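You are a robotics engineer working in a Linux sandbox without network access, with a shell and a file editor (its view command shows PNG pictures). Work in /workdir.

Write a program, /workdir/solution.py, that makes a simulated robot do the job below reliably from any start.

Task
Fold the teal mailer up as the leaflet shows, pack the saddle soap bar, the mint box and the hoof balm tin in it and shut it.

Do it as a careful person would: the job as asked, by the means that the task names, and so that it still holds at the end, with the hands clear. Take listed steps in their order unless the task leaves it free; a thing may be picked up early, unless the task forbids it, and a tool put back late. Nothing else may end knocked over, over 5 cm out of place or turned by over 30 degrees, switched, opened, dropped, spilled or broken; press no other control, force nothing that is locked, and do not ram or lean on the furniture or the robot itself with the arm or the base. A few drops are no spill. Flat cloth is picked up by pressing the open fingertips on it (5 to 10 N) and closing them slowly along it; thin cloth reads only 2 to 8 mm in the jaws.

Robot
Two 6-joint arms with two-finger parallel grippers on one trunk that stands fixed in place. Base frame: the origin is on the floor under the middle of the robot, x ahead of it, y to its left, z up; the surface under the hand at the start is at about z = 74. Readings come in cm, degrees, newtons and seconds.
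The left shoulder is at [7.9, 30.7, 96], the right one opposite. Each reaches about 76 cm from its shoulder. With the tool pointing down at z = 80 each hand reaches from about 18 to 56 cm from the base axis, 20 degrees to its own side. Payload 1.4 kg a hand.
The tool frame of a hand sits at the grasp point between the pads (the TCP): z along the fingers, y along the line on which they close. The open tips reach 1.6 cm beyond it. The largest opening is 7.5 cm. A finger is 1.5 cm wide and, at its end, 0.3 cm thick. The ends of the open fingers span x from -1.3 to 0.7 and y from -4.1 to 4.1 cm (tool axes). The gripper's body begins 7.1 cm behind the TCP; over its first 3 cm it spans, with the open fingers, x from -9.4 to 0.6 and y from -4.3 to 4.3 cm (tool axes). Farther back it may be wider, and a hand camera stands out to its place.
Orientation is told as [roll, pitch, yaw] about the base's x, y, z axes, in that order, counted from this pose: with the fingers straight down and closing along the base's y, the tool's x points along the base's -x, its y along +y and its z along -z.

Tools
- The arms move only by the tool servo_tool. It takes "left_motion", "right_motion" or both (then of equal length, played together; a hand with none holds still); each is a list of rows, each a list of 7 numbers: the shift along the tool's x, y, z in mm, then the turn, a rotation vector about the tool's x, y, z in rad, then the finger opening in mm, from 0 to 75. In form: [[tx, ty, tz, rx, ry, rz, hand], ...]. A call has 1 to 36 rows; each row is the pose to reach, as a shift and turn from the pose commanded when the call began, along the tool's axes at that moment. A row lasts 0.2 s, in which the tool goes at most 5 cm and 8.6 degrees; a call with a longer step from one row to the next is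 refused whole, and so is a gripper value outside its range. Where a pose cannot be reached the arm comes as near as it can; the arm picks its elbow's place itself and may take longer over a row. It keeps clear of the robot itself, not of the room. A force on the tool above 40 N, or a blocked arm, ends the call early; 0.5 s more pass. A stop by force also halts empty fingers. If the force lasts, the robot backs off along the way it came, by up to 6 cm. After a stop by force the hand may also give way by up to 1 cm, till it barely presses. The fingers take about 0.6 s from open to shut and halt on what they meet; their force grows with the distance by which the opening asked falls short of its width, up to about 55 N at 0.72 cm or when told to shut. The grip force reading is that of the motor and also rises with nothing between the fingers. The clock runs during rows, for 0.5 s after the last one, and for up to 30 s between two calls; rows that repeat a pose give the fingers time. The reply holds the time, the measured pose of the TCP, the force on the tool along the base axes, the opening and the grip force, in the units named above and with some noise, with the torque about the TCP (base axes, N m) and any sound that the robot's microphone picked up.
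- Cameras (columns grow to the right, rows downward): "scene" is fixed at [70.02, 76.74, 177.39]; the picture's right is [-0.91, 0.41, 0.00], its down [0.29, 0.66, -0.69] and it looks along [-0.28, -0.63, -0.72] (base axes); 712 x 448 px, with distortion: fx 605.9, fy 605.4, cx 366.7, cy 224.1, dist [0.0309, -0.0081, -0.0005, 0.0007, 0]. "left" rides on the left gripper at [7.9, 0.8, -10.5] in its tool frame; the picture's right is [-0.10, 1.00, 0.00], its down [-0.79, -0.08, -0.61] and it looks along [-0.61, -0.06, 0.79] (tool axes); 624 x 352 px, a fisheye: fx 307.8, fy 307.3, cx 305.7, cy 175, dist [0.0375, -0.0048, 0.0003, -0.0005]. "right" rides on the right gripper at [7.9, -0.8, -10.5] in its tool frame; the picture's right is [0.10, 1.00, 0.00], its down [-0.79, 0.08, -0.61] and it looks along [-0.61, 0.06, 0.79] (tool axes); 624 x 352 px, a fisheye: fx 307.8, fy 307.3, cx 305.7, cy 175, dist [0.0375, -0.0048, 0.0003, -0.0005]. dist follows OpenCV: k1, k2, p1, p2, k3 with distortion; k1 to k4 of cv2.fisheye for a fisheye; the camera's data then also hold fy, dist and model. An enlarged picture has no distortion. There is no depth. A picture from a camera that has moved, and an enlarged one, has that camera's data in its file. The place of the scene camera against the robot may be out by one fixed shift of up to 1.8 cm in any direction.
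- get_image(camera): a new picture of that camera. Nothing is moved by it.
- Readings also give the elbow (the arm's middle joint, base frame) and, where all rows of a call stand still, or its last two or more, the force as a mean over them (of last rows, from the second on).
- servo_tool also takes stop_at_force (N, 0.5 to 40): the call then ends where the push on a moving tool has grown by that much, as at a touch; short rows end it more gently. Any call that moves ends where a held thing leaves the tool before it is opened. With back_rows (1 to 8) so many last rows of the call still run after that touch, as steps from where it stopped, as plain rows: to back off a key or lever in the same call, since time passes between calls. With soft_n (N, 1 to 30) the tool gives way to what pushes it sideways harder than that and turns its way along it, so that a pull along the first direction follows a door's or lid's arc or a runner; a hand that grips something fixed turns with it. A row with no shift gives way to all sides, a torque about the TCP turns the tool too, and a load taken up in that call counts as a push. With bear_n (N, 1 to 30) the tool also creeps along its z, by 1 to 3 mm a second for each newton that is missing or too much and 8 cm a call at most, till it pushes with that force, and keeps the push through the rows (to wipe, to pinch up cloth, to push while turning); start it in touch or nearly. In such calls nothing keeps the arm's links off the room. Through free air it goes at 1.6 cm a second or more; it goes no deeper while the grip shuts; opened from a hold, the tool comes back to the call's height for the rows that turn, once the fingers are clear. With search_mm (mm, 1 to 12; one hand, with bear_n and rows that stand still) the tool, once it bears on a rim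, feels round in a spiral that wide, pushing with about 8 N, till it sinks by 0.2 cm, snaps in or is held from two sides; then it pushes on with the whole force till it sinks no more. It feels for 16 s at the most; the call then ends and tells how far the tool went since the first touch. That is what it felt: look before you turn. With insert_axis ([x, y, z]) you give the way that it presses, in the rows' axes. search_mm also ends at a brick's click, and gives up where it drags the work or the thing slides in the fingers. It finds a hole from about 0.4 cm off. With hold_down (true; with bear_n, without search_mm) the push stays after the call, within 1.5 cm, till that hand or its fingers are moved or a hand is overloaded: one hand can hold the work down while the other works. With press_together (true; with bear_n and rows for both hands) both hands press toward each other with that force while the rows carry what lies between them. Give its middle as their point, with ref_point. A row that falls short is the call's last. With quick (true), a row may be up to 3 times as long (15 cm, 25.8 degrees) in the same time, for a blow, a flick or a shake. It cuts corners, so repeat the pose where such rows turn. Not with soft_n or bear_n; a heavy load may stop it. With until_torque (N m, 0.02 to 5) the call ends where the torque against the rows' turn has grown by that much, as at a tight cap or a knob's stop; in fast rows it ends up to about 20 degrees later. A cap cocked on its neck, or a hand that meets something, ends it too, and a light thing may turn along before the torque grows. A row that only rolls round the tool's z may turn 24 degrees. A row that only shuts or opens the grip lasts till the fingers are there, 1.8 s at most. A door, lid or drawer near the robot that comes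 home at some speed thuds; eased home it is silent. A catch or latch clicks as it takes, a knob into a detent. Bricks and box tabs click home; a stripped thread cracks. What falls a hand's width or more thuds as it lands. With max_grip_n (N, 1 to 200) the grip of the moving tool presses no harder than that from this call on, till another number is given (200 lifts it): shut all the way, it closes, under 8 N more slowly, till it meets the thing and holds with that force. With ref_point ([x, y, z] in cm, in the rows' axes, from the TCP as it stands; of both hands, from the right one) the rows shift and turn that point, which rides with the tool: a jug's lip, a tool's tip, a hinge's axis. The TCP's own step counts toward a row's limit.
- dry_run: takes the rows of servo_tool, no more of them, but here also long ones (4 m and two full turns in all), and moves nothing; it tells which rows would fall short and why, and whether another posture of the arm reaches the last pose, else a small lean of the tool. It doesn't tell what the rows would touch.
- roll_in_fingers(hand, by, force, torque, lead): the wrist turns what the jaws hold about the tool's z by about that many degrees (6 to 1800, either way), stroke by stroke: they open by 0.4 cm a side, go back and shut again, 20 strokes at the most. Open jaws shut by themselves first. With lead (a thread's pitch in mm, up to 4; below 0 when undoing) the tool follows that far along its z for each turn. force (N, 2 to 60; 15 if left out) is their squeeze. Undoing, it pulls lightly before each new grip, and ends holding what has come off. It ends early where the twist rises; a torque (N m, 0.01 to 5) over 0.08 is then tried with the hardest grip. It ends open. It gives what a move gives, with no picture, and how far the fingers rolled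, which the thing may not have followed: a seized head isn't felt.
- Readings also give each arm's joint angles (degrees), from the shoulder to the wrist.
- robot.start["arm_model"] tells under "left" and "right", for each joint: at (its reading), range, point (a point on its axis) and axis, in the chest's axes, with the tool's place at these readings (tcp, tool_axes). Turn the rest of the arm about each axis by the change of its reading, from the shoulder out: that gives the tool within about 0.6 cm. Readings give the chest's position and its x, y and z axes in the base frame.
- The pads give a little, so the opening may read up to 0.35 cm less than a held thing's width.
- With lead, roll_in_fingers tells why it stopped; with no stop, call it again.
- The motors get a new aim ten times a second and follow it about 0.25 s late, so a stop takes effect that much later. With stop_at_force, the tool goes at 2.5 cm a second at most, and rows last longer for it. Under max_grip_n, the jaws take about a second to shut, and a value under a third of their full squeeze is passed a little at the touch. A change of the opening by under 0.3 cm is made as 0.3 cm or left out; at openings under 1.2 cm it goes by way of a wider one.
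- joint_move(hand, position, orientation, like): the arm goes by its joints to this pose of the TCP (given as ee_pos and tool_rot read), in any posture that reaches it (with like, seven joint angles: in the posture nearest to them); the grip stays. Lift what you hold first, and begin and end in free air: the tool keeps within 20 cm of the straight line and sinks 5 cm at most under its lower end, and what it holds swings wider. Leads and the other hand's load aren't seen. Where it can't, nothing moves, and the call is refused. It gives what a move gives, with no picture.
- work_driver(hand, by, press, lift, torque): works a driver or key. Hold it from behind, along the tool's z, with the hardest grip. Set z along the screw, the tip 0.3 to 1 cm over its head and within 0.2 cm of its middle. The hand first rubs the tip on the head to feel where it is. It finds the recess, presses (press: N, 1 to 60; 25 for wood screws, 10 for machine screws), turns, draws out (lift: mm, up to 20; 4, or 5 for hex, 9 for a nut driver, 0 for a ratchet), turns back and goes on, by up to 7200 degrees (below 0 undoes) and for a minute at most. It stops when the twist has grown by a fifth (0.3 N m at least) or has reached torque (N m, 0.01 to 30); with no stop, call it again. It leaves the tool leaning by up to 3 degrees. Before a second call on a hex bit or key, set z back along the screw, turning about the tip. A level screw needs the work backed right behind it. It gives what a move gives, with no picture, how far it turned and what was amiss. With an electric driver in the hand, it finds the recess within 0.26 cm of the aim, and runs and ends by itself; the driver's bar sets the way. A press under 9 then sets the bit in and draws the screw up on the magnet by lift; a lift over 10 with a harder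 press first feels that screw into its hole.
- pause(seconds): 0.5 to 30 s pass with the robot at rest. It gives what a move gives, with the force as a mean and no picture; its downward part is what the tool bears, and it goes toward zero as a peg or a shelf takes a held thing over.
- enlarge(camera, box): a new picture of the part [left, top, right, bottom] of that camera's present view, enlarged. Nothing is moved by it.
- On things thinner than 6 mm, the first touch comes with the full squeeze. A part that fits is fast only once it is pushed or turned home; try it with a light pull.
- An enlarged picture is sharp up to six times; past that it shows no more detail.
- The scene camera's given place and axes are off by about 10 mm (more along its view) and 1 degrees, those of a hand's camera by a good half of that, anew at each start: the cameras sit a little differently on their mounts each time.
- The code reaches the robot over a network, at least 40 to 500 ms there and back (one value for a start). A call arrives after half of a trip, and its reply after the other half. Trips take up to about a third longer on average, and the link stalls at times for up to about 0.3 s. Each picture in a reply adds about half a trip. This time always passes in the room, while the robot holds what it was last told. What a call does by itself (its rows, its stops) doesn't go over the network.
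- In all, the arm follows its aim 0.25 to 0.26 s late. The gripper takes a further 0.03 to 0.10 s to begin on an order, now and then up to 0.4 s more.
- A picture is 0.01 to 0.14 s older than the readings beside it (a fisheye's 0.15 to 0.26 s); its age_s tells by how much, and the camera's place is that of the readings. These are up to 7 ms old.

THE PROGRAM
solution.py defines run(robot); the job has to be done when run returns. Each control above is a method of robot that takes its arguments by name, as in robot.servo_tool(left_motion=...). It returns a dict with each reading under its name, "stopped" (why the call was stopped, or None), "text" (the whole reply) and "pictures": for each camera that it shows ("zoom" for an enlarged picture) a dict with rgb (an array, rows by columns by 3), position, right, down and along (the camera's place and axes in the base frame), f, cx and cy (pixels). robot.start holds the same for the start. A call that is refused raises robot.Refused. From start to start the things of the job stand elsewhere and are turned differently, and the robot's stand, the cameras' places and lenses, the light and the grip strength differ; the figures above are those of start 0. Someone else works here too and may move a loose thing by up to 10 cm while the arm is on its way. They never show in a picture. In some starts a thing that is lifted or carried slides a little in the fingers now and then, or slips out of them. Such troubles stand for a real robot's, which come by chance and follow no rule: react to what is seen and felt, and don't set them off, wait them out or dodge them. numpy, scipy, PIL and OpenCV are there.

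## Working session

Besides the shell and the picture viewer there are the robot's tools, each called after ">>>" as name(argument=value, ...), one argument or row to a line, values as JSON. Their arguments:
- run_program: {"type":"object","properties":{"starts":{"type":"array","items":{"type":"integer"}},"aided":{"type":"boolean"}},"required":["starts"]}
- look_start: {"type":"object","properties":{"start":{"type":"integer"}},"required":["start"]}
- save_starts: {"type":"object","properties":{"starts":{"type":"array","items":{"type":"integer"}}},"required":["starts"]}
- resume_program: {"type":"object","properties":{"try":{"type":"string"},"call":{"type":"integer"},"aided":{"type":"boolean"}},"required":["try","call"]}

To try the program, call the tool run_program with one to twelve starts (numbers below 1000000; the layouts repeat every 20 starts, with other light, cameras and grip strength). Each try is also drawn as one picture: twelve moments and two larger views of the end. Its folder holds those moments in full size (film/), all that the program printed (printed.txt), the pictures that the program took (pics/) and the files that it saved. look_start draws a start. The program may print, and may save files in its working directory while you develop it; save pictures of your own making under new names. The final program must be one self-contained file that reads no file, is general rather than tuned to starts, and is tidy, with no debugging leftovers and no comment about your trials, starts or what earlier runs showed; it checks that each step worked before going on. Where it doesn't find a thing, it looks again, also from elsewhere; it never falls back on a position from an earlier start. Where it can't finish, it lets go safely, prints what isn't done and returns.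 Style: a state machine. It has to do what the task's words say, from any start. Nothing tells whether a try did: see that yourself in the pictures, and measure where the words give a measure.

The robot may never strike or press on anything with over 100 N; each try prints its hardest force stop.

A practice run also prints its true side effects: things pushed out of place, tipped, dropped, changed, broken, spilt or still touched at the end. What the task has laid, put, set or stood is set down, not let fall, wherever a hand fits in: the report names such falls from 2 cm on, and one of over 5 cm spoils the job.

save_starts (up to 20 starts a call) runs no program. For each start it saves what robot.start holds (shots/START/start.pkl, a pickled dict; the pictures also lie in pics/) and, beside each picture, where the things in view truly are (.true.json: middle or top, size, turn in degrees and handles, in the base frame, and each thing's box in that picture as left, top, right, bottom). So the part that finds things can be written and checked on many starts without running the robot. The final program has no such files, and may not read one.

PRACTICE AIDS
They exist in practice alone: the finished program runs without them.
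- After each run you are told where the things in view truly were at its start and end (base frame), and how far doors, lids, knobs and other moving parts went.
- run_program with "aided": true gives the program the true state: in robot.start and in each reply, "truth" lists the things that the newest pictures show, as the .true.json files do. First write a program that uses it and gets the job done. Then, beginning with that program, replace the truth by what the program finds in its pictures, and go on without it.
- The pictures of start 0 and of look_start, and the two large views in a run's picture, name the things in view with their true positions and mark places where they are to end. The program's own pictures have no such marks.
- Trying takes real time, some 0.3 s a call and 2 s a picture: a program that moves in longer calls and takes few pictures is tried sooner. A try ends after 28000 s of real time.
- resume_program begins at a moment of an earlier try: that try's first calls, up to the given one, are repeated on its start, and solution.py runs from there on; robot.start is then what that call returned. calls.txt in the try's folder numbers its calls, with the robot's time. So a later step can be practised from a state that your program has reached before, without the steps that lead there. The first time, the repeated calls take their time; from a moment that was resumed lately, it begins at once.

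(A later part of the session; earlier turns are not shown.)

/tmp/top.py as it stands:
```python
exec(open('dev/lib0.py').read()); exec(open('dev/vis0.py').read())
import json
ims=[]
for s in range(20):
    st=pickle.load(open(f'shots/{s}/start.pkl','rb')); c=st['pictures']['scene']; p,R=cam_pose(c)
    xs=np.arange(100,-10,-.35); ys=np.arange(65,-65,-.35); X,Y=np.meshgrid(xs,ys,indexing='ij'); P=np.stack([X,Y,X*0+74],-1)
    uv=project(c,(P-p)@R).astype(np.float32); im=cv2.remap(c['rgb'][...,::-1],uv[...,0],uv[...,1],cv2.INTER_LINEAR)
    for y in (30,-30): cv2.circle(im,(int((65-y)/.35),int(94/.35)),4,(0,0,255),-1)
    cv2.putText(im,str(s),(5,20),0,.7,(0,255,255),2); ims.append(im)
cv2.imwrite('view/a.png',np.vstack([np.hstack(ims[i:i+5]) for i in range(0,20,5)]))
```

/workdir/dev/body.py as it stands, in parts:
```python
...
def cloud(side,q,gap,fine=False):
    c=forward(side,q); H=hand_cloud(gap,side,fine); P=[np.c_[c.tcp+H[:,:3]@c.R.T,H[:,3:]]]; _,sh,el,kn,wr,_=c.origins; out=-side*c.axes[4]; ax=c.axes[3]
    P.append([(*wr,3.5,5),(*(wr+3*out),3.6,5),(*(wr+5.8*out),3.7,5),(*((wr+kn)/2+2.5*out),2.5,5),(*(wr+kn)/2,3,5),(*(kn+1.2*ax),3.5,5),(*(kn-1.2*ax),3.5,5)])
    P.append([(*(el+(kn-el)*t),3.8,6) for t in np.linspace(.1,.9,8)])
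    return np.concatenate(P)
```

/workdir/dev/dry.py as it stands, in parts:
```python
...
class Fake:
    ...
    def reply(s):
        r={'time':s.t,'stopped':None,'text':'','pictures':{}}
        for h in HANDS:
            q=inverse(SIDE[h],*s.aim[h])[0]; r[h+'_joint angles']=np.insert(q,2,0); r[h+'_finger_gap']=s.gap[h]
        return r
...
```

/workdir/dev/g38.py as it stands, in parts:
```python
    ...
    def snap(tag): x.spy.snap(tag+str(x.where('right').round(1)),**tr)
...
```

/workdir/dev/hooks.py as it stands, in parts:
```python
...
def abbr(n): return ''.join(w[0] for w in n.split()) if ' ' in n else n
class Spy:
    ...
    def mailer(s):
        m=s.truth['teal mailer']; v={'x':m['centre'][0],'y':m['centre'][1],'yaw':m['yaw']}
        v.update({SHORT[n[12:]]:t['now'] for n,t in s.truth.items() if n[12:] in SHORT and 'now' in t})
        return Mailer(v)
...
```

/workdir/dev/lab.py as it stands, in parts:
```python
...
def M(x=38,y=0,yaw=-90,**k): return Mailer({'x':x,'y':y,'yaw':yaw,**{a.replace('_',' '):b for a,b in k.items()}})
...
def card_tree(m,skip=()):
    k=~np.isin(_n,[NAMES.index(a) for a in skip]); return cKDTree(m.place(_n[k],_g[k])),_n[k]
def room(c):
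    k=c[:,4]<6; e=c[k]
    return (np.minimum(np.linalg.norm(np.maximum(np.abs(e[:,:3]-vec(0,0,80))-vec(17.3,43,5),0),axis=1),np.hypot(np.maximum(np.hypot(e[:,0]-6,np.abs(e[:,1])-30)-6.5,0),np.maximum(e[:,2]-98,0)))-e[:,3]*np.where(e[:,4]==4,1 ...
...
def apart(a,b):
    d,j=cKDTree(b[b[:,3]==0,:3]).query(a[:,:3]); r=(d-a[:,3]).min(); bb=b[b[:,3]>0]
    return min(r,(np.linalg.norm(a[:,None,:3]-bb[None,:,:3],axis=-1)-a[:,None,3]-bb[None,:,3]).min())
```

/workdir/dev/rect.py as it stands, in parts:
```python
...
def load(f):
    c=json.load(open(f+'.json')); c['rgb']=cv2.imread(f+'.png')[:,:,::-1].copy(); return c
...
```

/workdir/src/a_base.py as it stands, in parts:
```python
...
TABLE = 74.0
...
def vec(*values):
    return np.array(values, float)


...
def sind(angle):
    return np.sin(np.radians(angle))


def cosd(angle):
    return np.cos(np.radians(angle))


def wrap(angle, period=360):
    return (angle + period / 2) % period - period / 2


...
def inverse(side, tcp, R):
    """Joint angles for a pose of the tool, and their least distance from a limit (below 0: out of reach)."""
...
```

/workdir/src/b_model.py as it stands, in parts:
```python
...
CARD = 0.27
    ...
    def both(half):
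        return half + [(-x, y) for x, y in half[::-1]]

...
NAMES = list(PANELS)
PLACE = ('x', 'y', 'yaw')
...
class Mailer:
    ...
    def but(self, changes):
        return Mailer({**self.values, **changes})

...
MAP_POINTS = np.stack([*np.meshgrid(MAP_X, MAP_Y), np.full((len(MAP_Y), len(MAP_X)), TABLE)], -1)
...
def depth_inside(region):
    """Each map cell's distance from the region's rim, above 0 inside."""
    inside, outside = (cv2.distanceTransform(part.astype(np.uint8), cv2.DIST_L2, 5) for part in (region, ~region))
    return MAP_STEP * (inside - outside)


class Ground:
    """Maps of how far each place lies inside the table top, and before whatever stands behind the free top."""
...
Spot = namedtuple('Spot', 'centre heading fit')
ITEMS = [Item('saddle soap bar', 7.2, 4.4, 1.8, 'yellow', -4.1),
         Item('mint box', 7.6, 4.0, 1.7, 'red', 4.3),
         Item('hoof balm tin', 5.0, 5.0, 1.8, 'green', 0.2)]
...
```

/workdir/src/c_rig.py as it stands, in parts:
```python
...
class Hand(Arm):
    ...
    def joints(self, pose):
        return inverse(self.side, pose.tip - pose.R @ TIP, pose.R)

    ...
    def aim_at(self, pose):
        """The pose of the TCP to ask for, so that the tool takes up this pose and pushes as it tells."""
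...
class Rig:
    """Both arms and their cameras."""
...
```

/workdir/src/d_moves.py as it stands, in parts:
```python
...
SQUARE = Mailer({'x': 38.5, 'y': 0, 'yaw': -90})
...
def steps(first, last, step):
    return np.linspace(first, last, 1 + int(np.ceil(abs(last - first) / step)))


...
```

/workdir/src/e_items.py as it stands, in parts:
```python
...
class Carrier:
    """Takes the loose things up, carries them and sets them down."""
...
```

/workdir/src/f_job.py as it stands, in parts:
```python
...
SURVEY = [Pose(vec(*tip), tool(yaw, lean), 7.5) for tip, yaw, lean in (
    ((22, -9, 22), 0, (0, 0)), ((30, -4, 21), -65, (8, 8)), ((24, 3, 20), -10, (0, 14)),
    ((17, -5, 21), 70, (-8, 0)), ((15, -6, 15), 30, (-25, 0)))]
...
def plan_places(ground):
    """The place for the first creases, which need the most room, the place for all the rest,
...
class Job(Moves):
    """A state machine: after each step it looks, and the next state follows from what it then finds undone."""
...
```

```bash
cd /workdir && cat > dev/w.py <<'EOF'
import io
AID=set('mailer items'.split()); STOP=None; SNAP=True
def dumps(obj):
    class P(pickle.Pickler):
        def persistent_id(s,o):
            if isinstance(o,Spy): return 'robot'
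            if isinstance(o,type) and globals().get(o.__name__) is o: return o.__name__
    f=io.BytesIO(); P(f).dump(obj); return f.getvalue()
def loads(b,robot=None):
    class U(pickle.Unpickler):
        def persistent_load(s,n): return robot if n=='robot' else globals()[n]
    return U(io.BytesIO(b)).load()
def pack_view(v): return dict(hand=v.hand,picture=dict(rgb=cv2.imencode('.png',v.rgb)[1],f=v.focal[0],fy=v.focal[1],cx=v.centre[0],cy=v.centre[1],dist=v.lens[:-1][::-1]),q=v.q,lead=v.lead,pose=(v.eye,v.axes))
def brief(m,seen=None): return f"M({m['x']:.1f},{m['y']:.1f},{m['yaw']:.0f}) "+' '.join(f"{abbr(k)}{'=' if seen is None or k in seen else '~'}{m[k]:.0f}" for k in NAMES[1:] if abs(m[k])>2.5)
class Dev(Job):
    off={k:0 for k in PLACE}; state=()
    @property
    def spy(s): return s.rig.robot
    def record(s,kind,views,**more):
        pickle.dump(dict(kind=kind,state=s.state,n=s.spy.n,views=[pack_view(v) for v in views],truth=s.spy.truth,seen=s.seen(views),off=s.off,mailer=s.mailer and s.mailer.values,**more),open(f'rec_{s.spy.n:03d}_{kind}.pkl','wb'))
    def seen(s,views): return {n for v in views for n in getattr(v,'names',())}
    def aided(s): return 'teal mailer' in s.spy.truth
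    def fit_arms(s,blank,views):
        s.record('cal',views,blank=blank.values,arms={h:(a.errors,a.seat) for h,a in s.rig.hands.items()}); m=super().fit_arms(blank,views)
        if s.aided(): t=s.spy.mailer(); s.off={k:m[k]-t[k] for k in PLACE}
        print('  cal',len(s.sessions[-1][1]),'of',len(views),brief(m),'off',np.array(list(s.off.values()))); return m
    def survey(s):
        super().survey(); print('  places',brief(s.first_place),brief(s.work_place),s.lead)
    def measure(s,views):
        s.record('look',views); t0=time.process_time()
        if not s.aided(): m=super().measure(views); print('  saw',brief(m)); return m
        t=s.spy.mailer(); seen={SHORT.get(n[12:]) for n in s.seen(views)}; t=s.mailer.but({k:t[k] for k in seen if k}).but({k:t[k]+s.off[k] for k in PLACE})
        print('  true',brief(t,seen),'tilt',s.spy.truth['teal mailer'].get('tilt'))
        if 'mailer' in AID: return t
        m=super().measure(views); print('  err',np.array([m[k]-t[k] for k in PLACE]),' '.join(f'{abbr(k)}{m[k]-t[k]:+.0f}' for k in NAMES[1:] if abs(m[k]-t[k])>3.5)); return m
    def find(s,item,views,level=TABLE):
        s.record('find'+item.name[0],views,item=item.name,level=level); t=s.spy.truth.get(item.name) if item.name in s.seen(views) else None
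        true=t and Spot(vec(*t['centre'][:2],TABLE),t['yaw'],1); spot=true if 'items' in AID else super().find(item,views,level)
        print('  find',item.name.split()[-2],t and (np.array(t['centre']),t['yaw'],t['tilt']),*(() if 'items' in AID else ('got',spot and (spot.centre[:2]-(true.centre[:2] if t else 0),round(wrap(spot.heading-(t['yaw'] if t else 0),180)),round(spot.fit,2))))); return spot
    def attempt(s,state):
        if STOP and state[0] in STOP: print('stop before',state); raise SystemExit
        s.state=state; print(f'{s.spy.n} t{s.spy.time:.0f}',*state); super().attempt(state)
        if SNAP and s.aided(): 
            out=sys.stdout; sys.stdout=io.StringIO(); s.spy.snap(half=19); sys.stdout=out
        s.keep()
    def keep(s):
        for _,views in s.sessions:
            for v in views: [v.__dict__.pop(k,0) for k in list(v.__dict__) if getattr(v.__dict__[k],'size',0)>1000]
        s.rig.reply={k:v for k,v in s.rig.reply.items() if k not in('pictures','truth')}
        open(f'ck_{s.spy.n:03d}.pkl','wb').write(pickle.dumps(dict(n=s.spy.n,job=dumps(s),truth=s.spy.truth,scene={k:v for k,v in s.spy.scene.items() if k!='rgb'})))
_view=Rig.view
def view(rig,hand,picture=None):
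    v=_view(rig,hand,picture); v.names=list(getattr(rig.robot,'new',())); return v
Rig.view=view
def begin(robot):
    if not CHECKPOINT: return Dev(Spy(robot))
    d=pickle.loads(zlib.decompress(base64.b64decode(CHECKPOINT))); spy=Spy(robot,d['n']); spy.scene=d['scene']; spy.truth=d['truth']; return loads(d['job'],spy)
@logged
def run(robot):
    job=begin(robot)
    try: job.run(); print(f'end {job.spy.n} t{job.spy.time:.0f}')
    except SystemExit: pass
EOF
cat > dev/dry2.py <<'EOF'
"""dry2.py layout: runs the job on an ideal robot and reports reach and clearances."""
import sys,glob,json,pickle
exec(open('/workdir/dev/top.py').read().split("if __name__")[0])
def truth(s):
    T={}
    for f in glob.glob(f'/workdir/shots/{s}/pics/*.true.json'):
        d=json.load(open(f)); T.update({t['name']:t for t in (d if isinstance(d,list) else d.get('things',d))})
    return T
VERBOSE='-v' in sys.argv
class DryRig(Rig):
    t=0; job=None
    def play(rig,steps,**o):
        W={}; n=len(next(iter(steps.values()))); rig.t+=n*.2+.9
        def low(k,v,i,what):
            if k not in W or v<W[k][0]: W[k]=(v,i,what)
        f=sys._getframe(1)
        while f.f_code.co_name in ('move','go','play','both','travel','run'): f=f.f_back
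        m=rig.job.mailer; tree=m and card_tree(m)
        for i in range(n):
            A={h:cloud(a.side,inverse(a.side,*(a.aim_at(steps[h][i]) if h in steps else a.aim)[:2])[0],a.pose.gap) for h,a in rig.hands.items()}
            if i%2 and i<n-1: continue
            C={}
            for h,a in rig.hands.items():
                q,mg=a.joints(a.pose); C[h]=c=cloud(a.side,q,a.pose.gap)
                if h not in steps: continue
                low('reach',mg,i,f'{h[0]} {q.round(0)}'); k=c[:,4]>0; z=c[k,2]-c[k,3]-TABLE; low('table',z.min(),i,h[0]+PART[int(c[k,4][z.argmin()])])
                low('platform',min(room(c),room(A[h])),i,h[0])
                if tree and (f.f_code.co_name in Job.__dict__ or f.f_code.co_name in Carrier.__dict__ or f.f_code.co_name!=rig.last or f.f_code.co_name in('hold','clasp','unclasp','let_go','drag')):
                    k=c[:,4]>(0 if f.f_code.co_name not in Job.__dict__ else -1); d,j=tree[0].query(c[k,:3]); d=d-c[k,3]-CARD/2; low('card',d.min(),i,f'{h[0]}{PART[int(c[k,4][d.argmin()])]}/{NAMES[tree[1][j[d.argmin()]]]}')
            for key,a,b in (('hands',C['left'],C['right']),('aims',A['left'],A['right'])):
                low(key,apart(a,b),i,'')
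        for h in steps: rig.hands[h].aim=rig.hands[h].aim_at(steps[h][-1])
        rig.last=f.f_code.co_name
        lim={'reach':5,'table':.25,'platform':.8,'hands':2.5,'aims':2,'card':.5}
        bad=[f'{k} {v:.1f}@{i}/{n} {w}' for k,(v,i,w) in W.items() if v<lim[k]]
        if bad: print(f'   {f.f_code.co_name}:{f.f_lineno}','; '.join(bad))
    def wait(rig,s=.5): rig.t+=s
    def at(rig,h): return rig.hands[h].pose._replace(gap=rig.job.width if rig.laden else .25)
    def view(rig,h,p=None): rig.t+=.5
class DryJob(Job):
    def survey(j):
        for pose in SURVEY: j.both(pose,SQUARE,rest=5)
        j.mailer=j.blank; j.first_place,j.work_place,j.lead=j.plan or plan_places(j.ground); j.spots=dict(j.true); print([p.origin[:2].tolist()+[p['yaw']] for p in (j.first_place,j.work_place)],j.lead)
    def fit_arms(j,b,v): return b
    def measure(j,v): return j.mailer
    def pick(j,item): j.width=item.width; return super().pick(item)
    def find(j,item,v,level=TABLE): return j.true[item.name]
    def lock_side(j,h): super().lock_side(h); return True
    def attempt(j,state): print(f't{j.rig.t:.0f}',*state); super().attempt(state)
_set,_fetch=Carrier.set_down,Carrier.fetch
def set_down(c,item,g,centre,floor=0): _set(c,item,g,centre,floor); c.rig.job.true[item.name]=Spot(centre,g.heading,1); print('   set',centre[:2],g)
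def fetch(c,item,spot,goal): r=c.rig.job.true[item.name]=_fetch(c,item,spot,goal); print('   fetched',spot.centre[:2],r.centre[:2]); return r
Carrier.set_down,Carrier.fetch=set_down,fetch
def ground_for(edge,foot,turn=0):
    g=Ground.__new__(Ground); u=MAP_POINTS@vec(cosd(turn),sind(turn),0); g.table=depth_inside((u>edge)&(u<foot+20)&(np.abs(MAP_POINTS[...,1])<60)); g.room=foot-u; return g
EDGE={0:(10.6,57.9,-44),7:(25,73,0),13:(26,74,0),1:(10,57,0),3:(10,58,0),16:(10,57,0),10:(20,68,0),6:(22,69,0),17:(25,73,0),15:(22,70,0),9:(22,70,0),12:(22,70,0)}
if __name__=='__main__':
    s=int(sys.argv[1]); st=pickle.load(open(f'/workdir/shots/{s}/start.pkl','rb')); T=truth(s)
    class R: start=st; Refused=KeyError
    j=DryJob(R); j.rig.__class__=DryRig; j.rig.job=j; j.rig.last=''; m=T['teal mailer']; j.blank=M(*m['centre'][:2],m['yaw']); j.plan=None; j.ground=ground_for(*EDGE.get(s,(14,62,0)))
    j.true={i.name:Spot(vec(*T[i.name]['centre'][:2],TABLE),T[i.name]['yaw'],1) for i in ITEMS}
    if '-i' in sys.argv:
        for n in 'calibrate crease back_wall front_wall ears side flaps close'.split():
            def quiet(j,*a,f=getattr(Job,n)):
                p=DryRig.play; DryRig.play=lambda r,steps,**o:[setattr(r.hands[h],'aim',r.hands[h].aim_at(ps[-1])) for h,ps in steps.items()]; f(j,*a); DryRig.play=p
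            setattr(DryJob,n,quiet)
        DryJob.attempt=Job.attempt
    j.run(); print('time',round(j.rig.t))
EOF
time python3 dev/dry2.py 7
```

```text
t0 survey
[[38.5, 0.0, -90], [38.5, 0.0, -90]] right
t21 park saddle soap bar
   set [45. 39.] Grasp(hand='left', heading=np.float64(12.994616791916505), lean=35)
t48 calibrate
t124 crease
   tip_base:835 card 0.3@0/17 rfinger/right wing
   raise_back_wall:840 card 0.3@0/18 rfinger/right wing
t201 back_wall
   bend_back_wall:861 reach -4.9@5/6 r [ -1.  68.  42.  93.  27. -93.]
   bend_back_wall:862 reach 1.1@0/7 r [  0.  66.  47.  87.  26. -90.]
t247 front_wall
   hold:723 card 0.3@4/16 lbody/left wing
   let_go:753 card 0.3@0/14 lbody/left wing
t288 ears left
   shut:714 card 0.2@0/4 rfinger/front
   clasp:736 card 0.2@0/9 rfinger/front
   unclasp:749 card -0.0@0/17 rfinger/front
t345 ears right
   clasp:734 card 0.2@9/10 lfinger/front
   shut:714 card 0.4@0/4 lfinger/front
   clasp:736 card 0.4@0/9 lfinger/front
   unclasp:749 card -0.1@0/17 lfinger/front
t403 side right
   clasp:734 card 0.2@9/10 lfinger/front
   shut:714 card 0.4@0/4 lfinger/front
   clasp:736 card 0.4@0/9 lfinger/front
   tilt:742 card 0.4@8/12 lfinger/front
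   unclasp:749 card 0.4@0/17 lfinger/front
   unclasp:749 card 0.0@0/14 rfinger/right front ear
t482 side left
   shut:714 card 0.0@0/4 rfinger/front
   clasp:736 card 0.0@0/9 rfinger/front
   tilt:742 card 0.0@0/12 rfinger/front
   unclasp:749 card 0.0@0/17 rfinger/front
   unclasp:749 card 0.0@0/14 lfinger/left front ear
t553 pack saddle soap bar
   set_down:1178 card 0.2@0/4 lfinger/left inner
   set [38.7  3.1] Grasp(hand='left', heading=0.0, lean=12)
t589 pack mint box
   set_down:1178 card 0.2@0/4 lfinger/right inner
   set_down:1179 card 0.4@0/10 lfinger/right top
   set [38.7 -5.3] Grasp(hand='left', heading=0.0, lean=20)
t630 pack hoof balm tin
   set [38.3 -1.2] Grasp(hand='right', heading=90.0, lean=12)
t683 flaps
   shut:714 card 0.1@0/4 lfinger/front
   clasp:736 card 0.1@0/9 lfinger/front
   shut:714 card 0.2@0/4 rfinger/right wing
   unclasp:749 card 0.1@0/17 lfinger/front
   shut:714 card 0.1@0/4 lfinger/front
   clasp:736 card 0.1@0/9 lfinger/front
   unclasp:749 card 0.2@0/10 rfinger/right wing
   fold_wing:1067 card 0.0@0/17 rfinger/right wing
   unclasp:749 card 0.1@0/17 lfinger/front
t812 close
   lower_lid:1100 card -0.1@0/21 rfinger/tuck
   let_go:753 card 0.0@0/7 rbody/tuck
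time 846
real	0m14.301s
user	0m13.923s
sys	0m0.137s
```

```bash
cd /workdir && wc -l src/* dev/*
```

```text
(033,034) PLATFORM keep-out really: x<17.3 for z<85 (camera centre x>=19.6 or z>=87.7), arm base columns r 6.5. A cut row ends the call and the commanded pose stays there -> rig must re-sync (plan: joint_move to standby after a Setback).
(035) ears work (front 94, back 80). CREASES HAVE A FRICTION BAND ~16 deg wide: wall rests 76 from above, 60 from below; ear fold pushes the walls out -> re-push them after the last ear. Side scoop must be off the tab (Y=2.8).
(036) re-push of walls, side scoop (Y=2.8) and raise_side WORK (ck_raised 036 call 143). Ears do NOT stop the outer wall: roll needs ~zero net X force. Inner crease takes 90 first, then the top crease.
(037) roll with s=4 tracks well but ends top 53/inner 123, no click. Crease = plateau moment ~0.9 N cm/cm beyond 15 deg (weaker inner crease takes all). Top crease must be loaded on its own (tip near corner, slide down).
(038) s=1.5 roll: top reaches 64 then is blocked (ear corners, walls at 70-76 -> need walls >=82). Testing harder overbend of front/back walls.
(039) hard press on back wall: 8N 139, 15N 143, 23N 149, 31N 155 (ears bend out to -49, rest -32) -> wall rests 92. Front stroke needs >=5 N feed-forward (3 N failed). ck_back (039 call 94).
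(040) DWELL matters: holding ~8 s adds +7.5 deg to rest. Front: 8 N at r 5.9 -> 146 -> rest 87 (ears -9); 16 N -> 161 -> rest 96 (ears -41).
(041) hold at X=16.5 failed (blank pivoted). Two-finger holds load one finger only unless tilt is right (tilt stiffness ~25-40 Nm/rad with stuck tips) -> design holds as SINGLE POINT with push line through it, or use big r (12) on the lid for low force.
(042) J5 motor sticks out 9 cm from wrist (dev/body.py); any touch of wrist/forearm with the card = 'arm blocked' stop. Base hold is strong because card-table contact is at the panel corners (mu~0.37*N*10cm) even with a single finger.
(043) CLASP (pinch front wall, 18 N down) is a rock-solid hold for ears/scoop and keeps clear of the lid. ck_upright (043 call 124): front 89, back 92, right ears 97/94. Roll needs forward lean 35 to clear wing/lid.
(044) raise_side sweeps the raised wing (inner wall's path |Y|<4.83) and pushes the back wall out to 76-79; top crease then stops at 70-77, no click. Wing must be <=0 or back wall leaning out while the inner wall passes over.
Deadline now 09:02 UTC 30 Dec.
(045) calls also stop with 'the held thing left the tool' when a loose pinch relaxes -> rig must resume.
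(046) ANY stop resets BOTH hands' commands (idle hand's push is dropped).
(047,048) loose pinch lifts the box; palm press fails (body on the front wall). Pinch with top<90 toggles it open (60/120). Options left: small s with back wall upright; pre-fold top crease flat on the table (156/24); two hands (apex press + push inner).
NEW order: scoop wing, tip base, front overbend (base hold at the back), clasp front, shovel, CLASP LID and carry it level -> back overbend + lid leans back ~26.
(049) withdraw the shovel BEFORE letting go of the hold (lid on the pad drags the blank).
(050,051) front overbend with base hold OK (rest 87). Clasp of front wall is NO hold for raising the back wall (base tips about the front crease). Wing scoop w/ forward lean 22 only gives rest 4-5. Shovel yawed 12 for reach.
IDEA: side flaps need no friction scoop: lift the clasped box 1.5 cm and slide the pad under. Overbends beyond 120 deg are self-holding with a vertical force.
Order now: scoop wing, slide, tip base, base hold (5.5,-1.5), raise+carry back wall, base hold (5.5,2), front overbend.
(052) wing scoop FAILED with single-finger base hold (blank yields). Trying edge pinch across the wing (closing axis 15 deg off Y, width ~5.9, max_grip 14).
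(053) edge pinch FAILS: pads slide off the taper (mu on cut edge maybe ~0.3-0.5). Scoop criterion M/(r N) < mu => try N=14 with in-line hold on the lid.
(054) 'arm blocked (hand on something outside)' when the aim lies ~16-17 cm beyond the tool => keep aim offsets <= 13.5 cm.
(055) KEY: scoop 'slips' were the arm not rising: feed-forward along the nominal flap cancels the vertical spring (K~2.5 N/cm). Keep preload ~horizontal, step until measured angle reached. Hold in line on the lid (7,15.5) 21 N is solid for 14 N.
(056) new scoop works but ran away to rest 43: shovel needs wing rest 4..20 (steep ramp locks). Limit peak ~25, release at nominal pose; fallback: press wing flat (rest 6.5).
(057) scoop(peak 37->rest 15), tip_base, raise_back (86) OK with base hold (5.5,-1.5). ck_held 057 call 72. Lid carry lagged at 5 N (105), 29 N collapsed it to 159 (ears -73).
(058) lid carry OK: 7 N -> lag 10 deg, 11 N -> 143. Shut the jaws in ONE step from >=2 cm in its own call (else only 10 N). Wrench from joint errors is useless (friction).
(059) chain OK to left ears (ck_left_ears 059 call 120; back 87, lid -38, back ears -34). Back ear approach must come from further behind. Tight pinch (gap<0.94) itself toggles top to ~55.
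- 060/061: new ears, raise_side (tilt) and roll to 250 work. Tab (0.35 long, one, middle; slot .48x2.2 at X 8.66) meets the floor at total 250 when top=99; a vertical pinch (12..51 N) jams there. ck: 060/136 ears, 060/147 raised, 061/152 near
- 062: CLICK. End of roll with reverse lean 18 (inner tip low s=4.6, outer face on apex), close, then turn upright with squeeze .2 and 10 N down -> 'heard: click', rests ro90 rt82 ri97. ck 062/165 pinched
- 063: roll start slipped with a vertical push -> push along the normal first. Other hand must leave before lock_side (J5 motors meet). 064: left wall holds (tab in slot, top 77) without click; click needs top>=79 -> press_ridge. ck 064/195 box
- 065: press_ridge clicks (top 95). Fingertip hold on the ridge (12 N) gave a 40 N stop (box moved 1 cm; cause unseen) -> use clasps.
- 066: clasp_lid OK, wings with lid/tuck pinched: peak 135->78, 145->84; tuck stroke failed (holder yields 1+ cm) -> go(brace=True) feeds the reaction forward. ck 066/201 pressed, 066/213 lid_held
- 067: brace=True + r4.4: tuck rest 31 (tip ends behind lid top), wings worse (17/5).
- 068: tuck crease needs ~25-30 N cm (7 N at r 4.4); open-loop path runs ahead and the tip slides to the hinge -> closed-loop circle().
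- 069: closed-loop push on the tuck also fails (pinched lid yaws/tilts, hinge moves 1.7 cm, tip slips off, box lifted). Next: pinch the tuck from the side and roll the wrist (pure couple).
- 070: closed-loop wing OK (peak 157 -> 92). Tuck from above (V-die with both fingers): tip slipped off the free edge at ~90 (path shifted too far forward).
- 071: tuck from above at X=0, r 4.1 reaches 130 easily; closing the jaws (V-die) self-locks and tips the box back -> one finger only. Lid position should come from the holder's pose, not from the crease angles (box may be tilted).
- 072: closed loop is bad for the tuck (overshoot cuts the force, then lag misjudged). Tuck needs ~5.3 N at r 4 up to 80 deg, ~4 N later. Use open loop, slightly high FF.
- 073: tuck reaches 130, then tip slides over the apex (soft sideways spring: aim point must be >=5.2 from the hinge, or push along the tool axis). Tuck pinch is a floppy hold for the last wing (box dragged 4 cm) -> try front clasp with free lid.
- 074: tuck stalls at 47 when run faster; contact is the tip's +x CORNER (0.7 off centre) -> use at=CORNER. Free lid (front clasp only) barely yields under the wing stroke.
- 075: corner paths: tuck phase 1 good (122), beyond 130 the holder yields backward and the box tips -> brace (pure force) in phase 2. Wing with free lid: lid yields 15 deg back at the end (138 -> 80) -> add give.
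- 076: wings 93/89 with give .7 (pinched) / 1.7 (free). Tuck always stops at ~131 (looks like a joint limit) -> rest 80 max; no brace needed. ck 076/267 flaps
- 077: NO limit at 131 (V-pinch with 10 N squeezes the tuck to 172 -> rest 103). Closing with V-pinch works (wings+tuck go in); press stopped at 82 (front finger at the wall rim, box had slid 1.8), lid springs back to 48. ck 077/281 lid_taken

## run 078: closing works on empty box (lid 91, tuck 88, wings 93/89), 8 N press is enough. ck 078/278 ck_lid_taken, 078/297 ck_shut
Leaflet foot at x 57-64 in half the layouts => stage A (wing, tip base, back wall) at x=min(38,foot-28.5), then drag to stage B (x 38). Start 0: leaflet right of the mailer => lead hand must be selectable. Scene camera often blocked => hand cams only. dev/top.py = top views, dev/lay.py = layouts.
   177 src/a_base.py
   334 src/b_model.py
   159 src/c_rig.py
   432 src/d_moves.py
    95 src/e_items.py
   404 src/f_job.py
    24 dev/body.py
    10 dev/build.py
    62 dev/dry.py
    68 dev/dry2.py
    18 dev/e1.py
    24 dev/e2.py
     9 dev/e3.py
    22 dev/e4.py
    28 dev/e5.py
    13 dev/e6.py
    27 dev/e7.py
    30 dev/e8.py
    48 dev/e9.py
    38 dev/f1.py
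    24 dev/f2.py
    13 dev/g1.py
     7 dev/g10.py
    12 dev/g11.py
     8 dev/g12.py
     8 dev/g13.py
     4 dev/g14.py
    28 dev/g15.py
    17 dev/g16.py
    14 dev/g17.py
    12 dev/g18.py
    12 dev/g19.py
    18 dev/g2.py
     6 dev/g20.py
    25 dev/g21.py
    10 dev/g22.py
    20 dev/g23.py
    10 dev/g24.py
     5 dev/g25.py
    10 dev/g26.py
     6 dev/g27.py
    19 dev/g28.py
    19 dev/g29.py
    18 dev/g3.py
    10 dev/g30.py
     6 dev/g31.py
    25 dev/g32.py
    21 dev/g33.py
     9 dev/g34.py
    11 dev/g35.py
     9 dev/g36.py
    14 dev/g37.py
    12 dev/g38.py
     7 dev/g39.py
    16 dev/g4.py
     8 dev/g5.py
     9 dev/g6.py
    13 dev/g7.py
    18 dev/g8.py
    17 dev/g9.py
    59 dev/hooks.py
    11 dev/k1.py
    21 dev/kin0.py
    23 dev/lab.py
     4 dev/last.sh
    16 dev/lay.py
    58 dev/lib0.py
    15 dev/montage.py
    31 dev/range.py
     3 dev/reach.py
    18 dev/rect.py
    35 dev/rig1.py
    53 dev/rig2.py
     2 dev/short.sh
    20 dev/top.py
    84 dev/vis0.py
    62 dev/w.py
    15 dev/x0.py
    19 dev/x1.py
  3101 total
```

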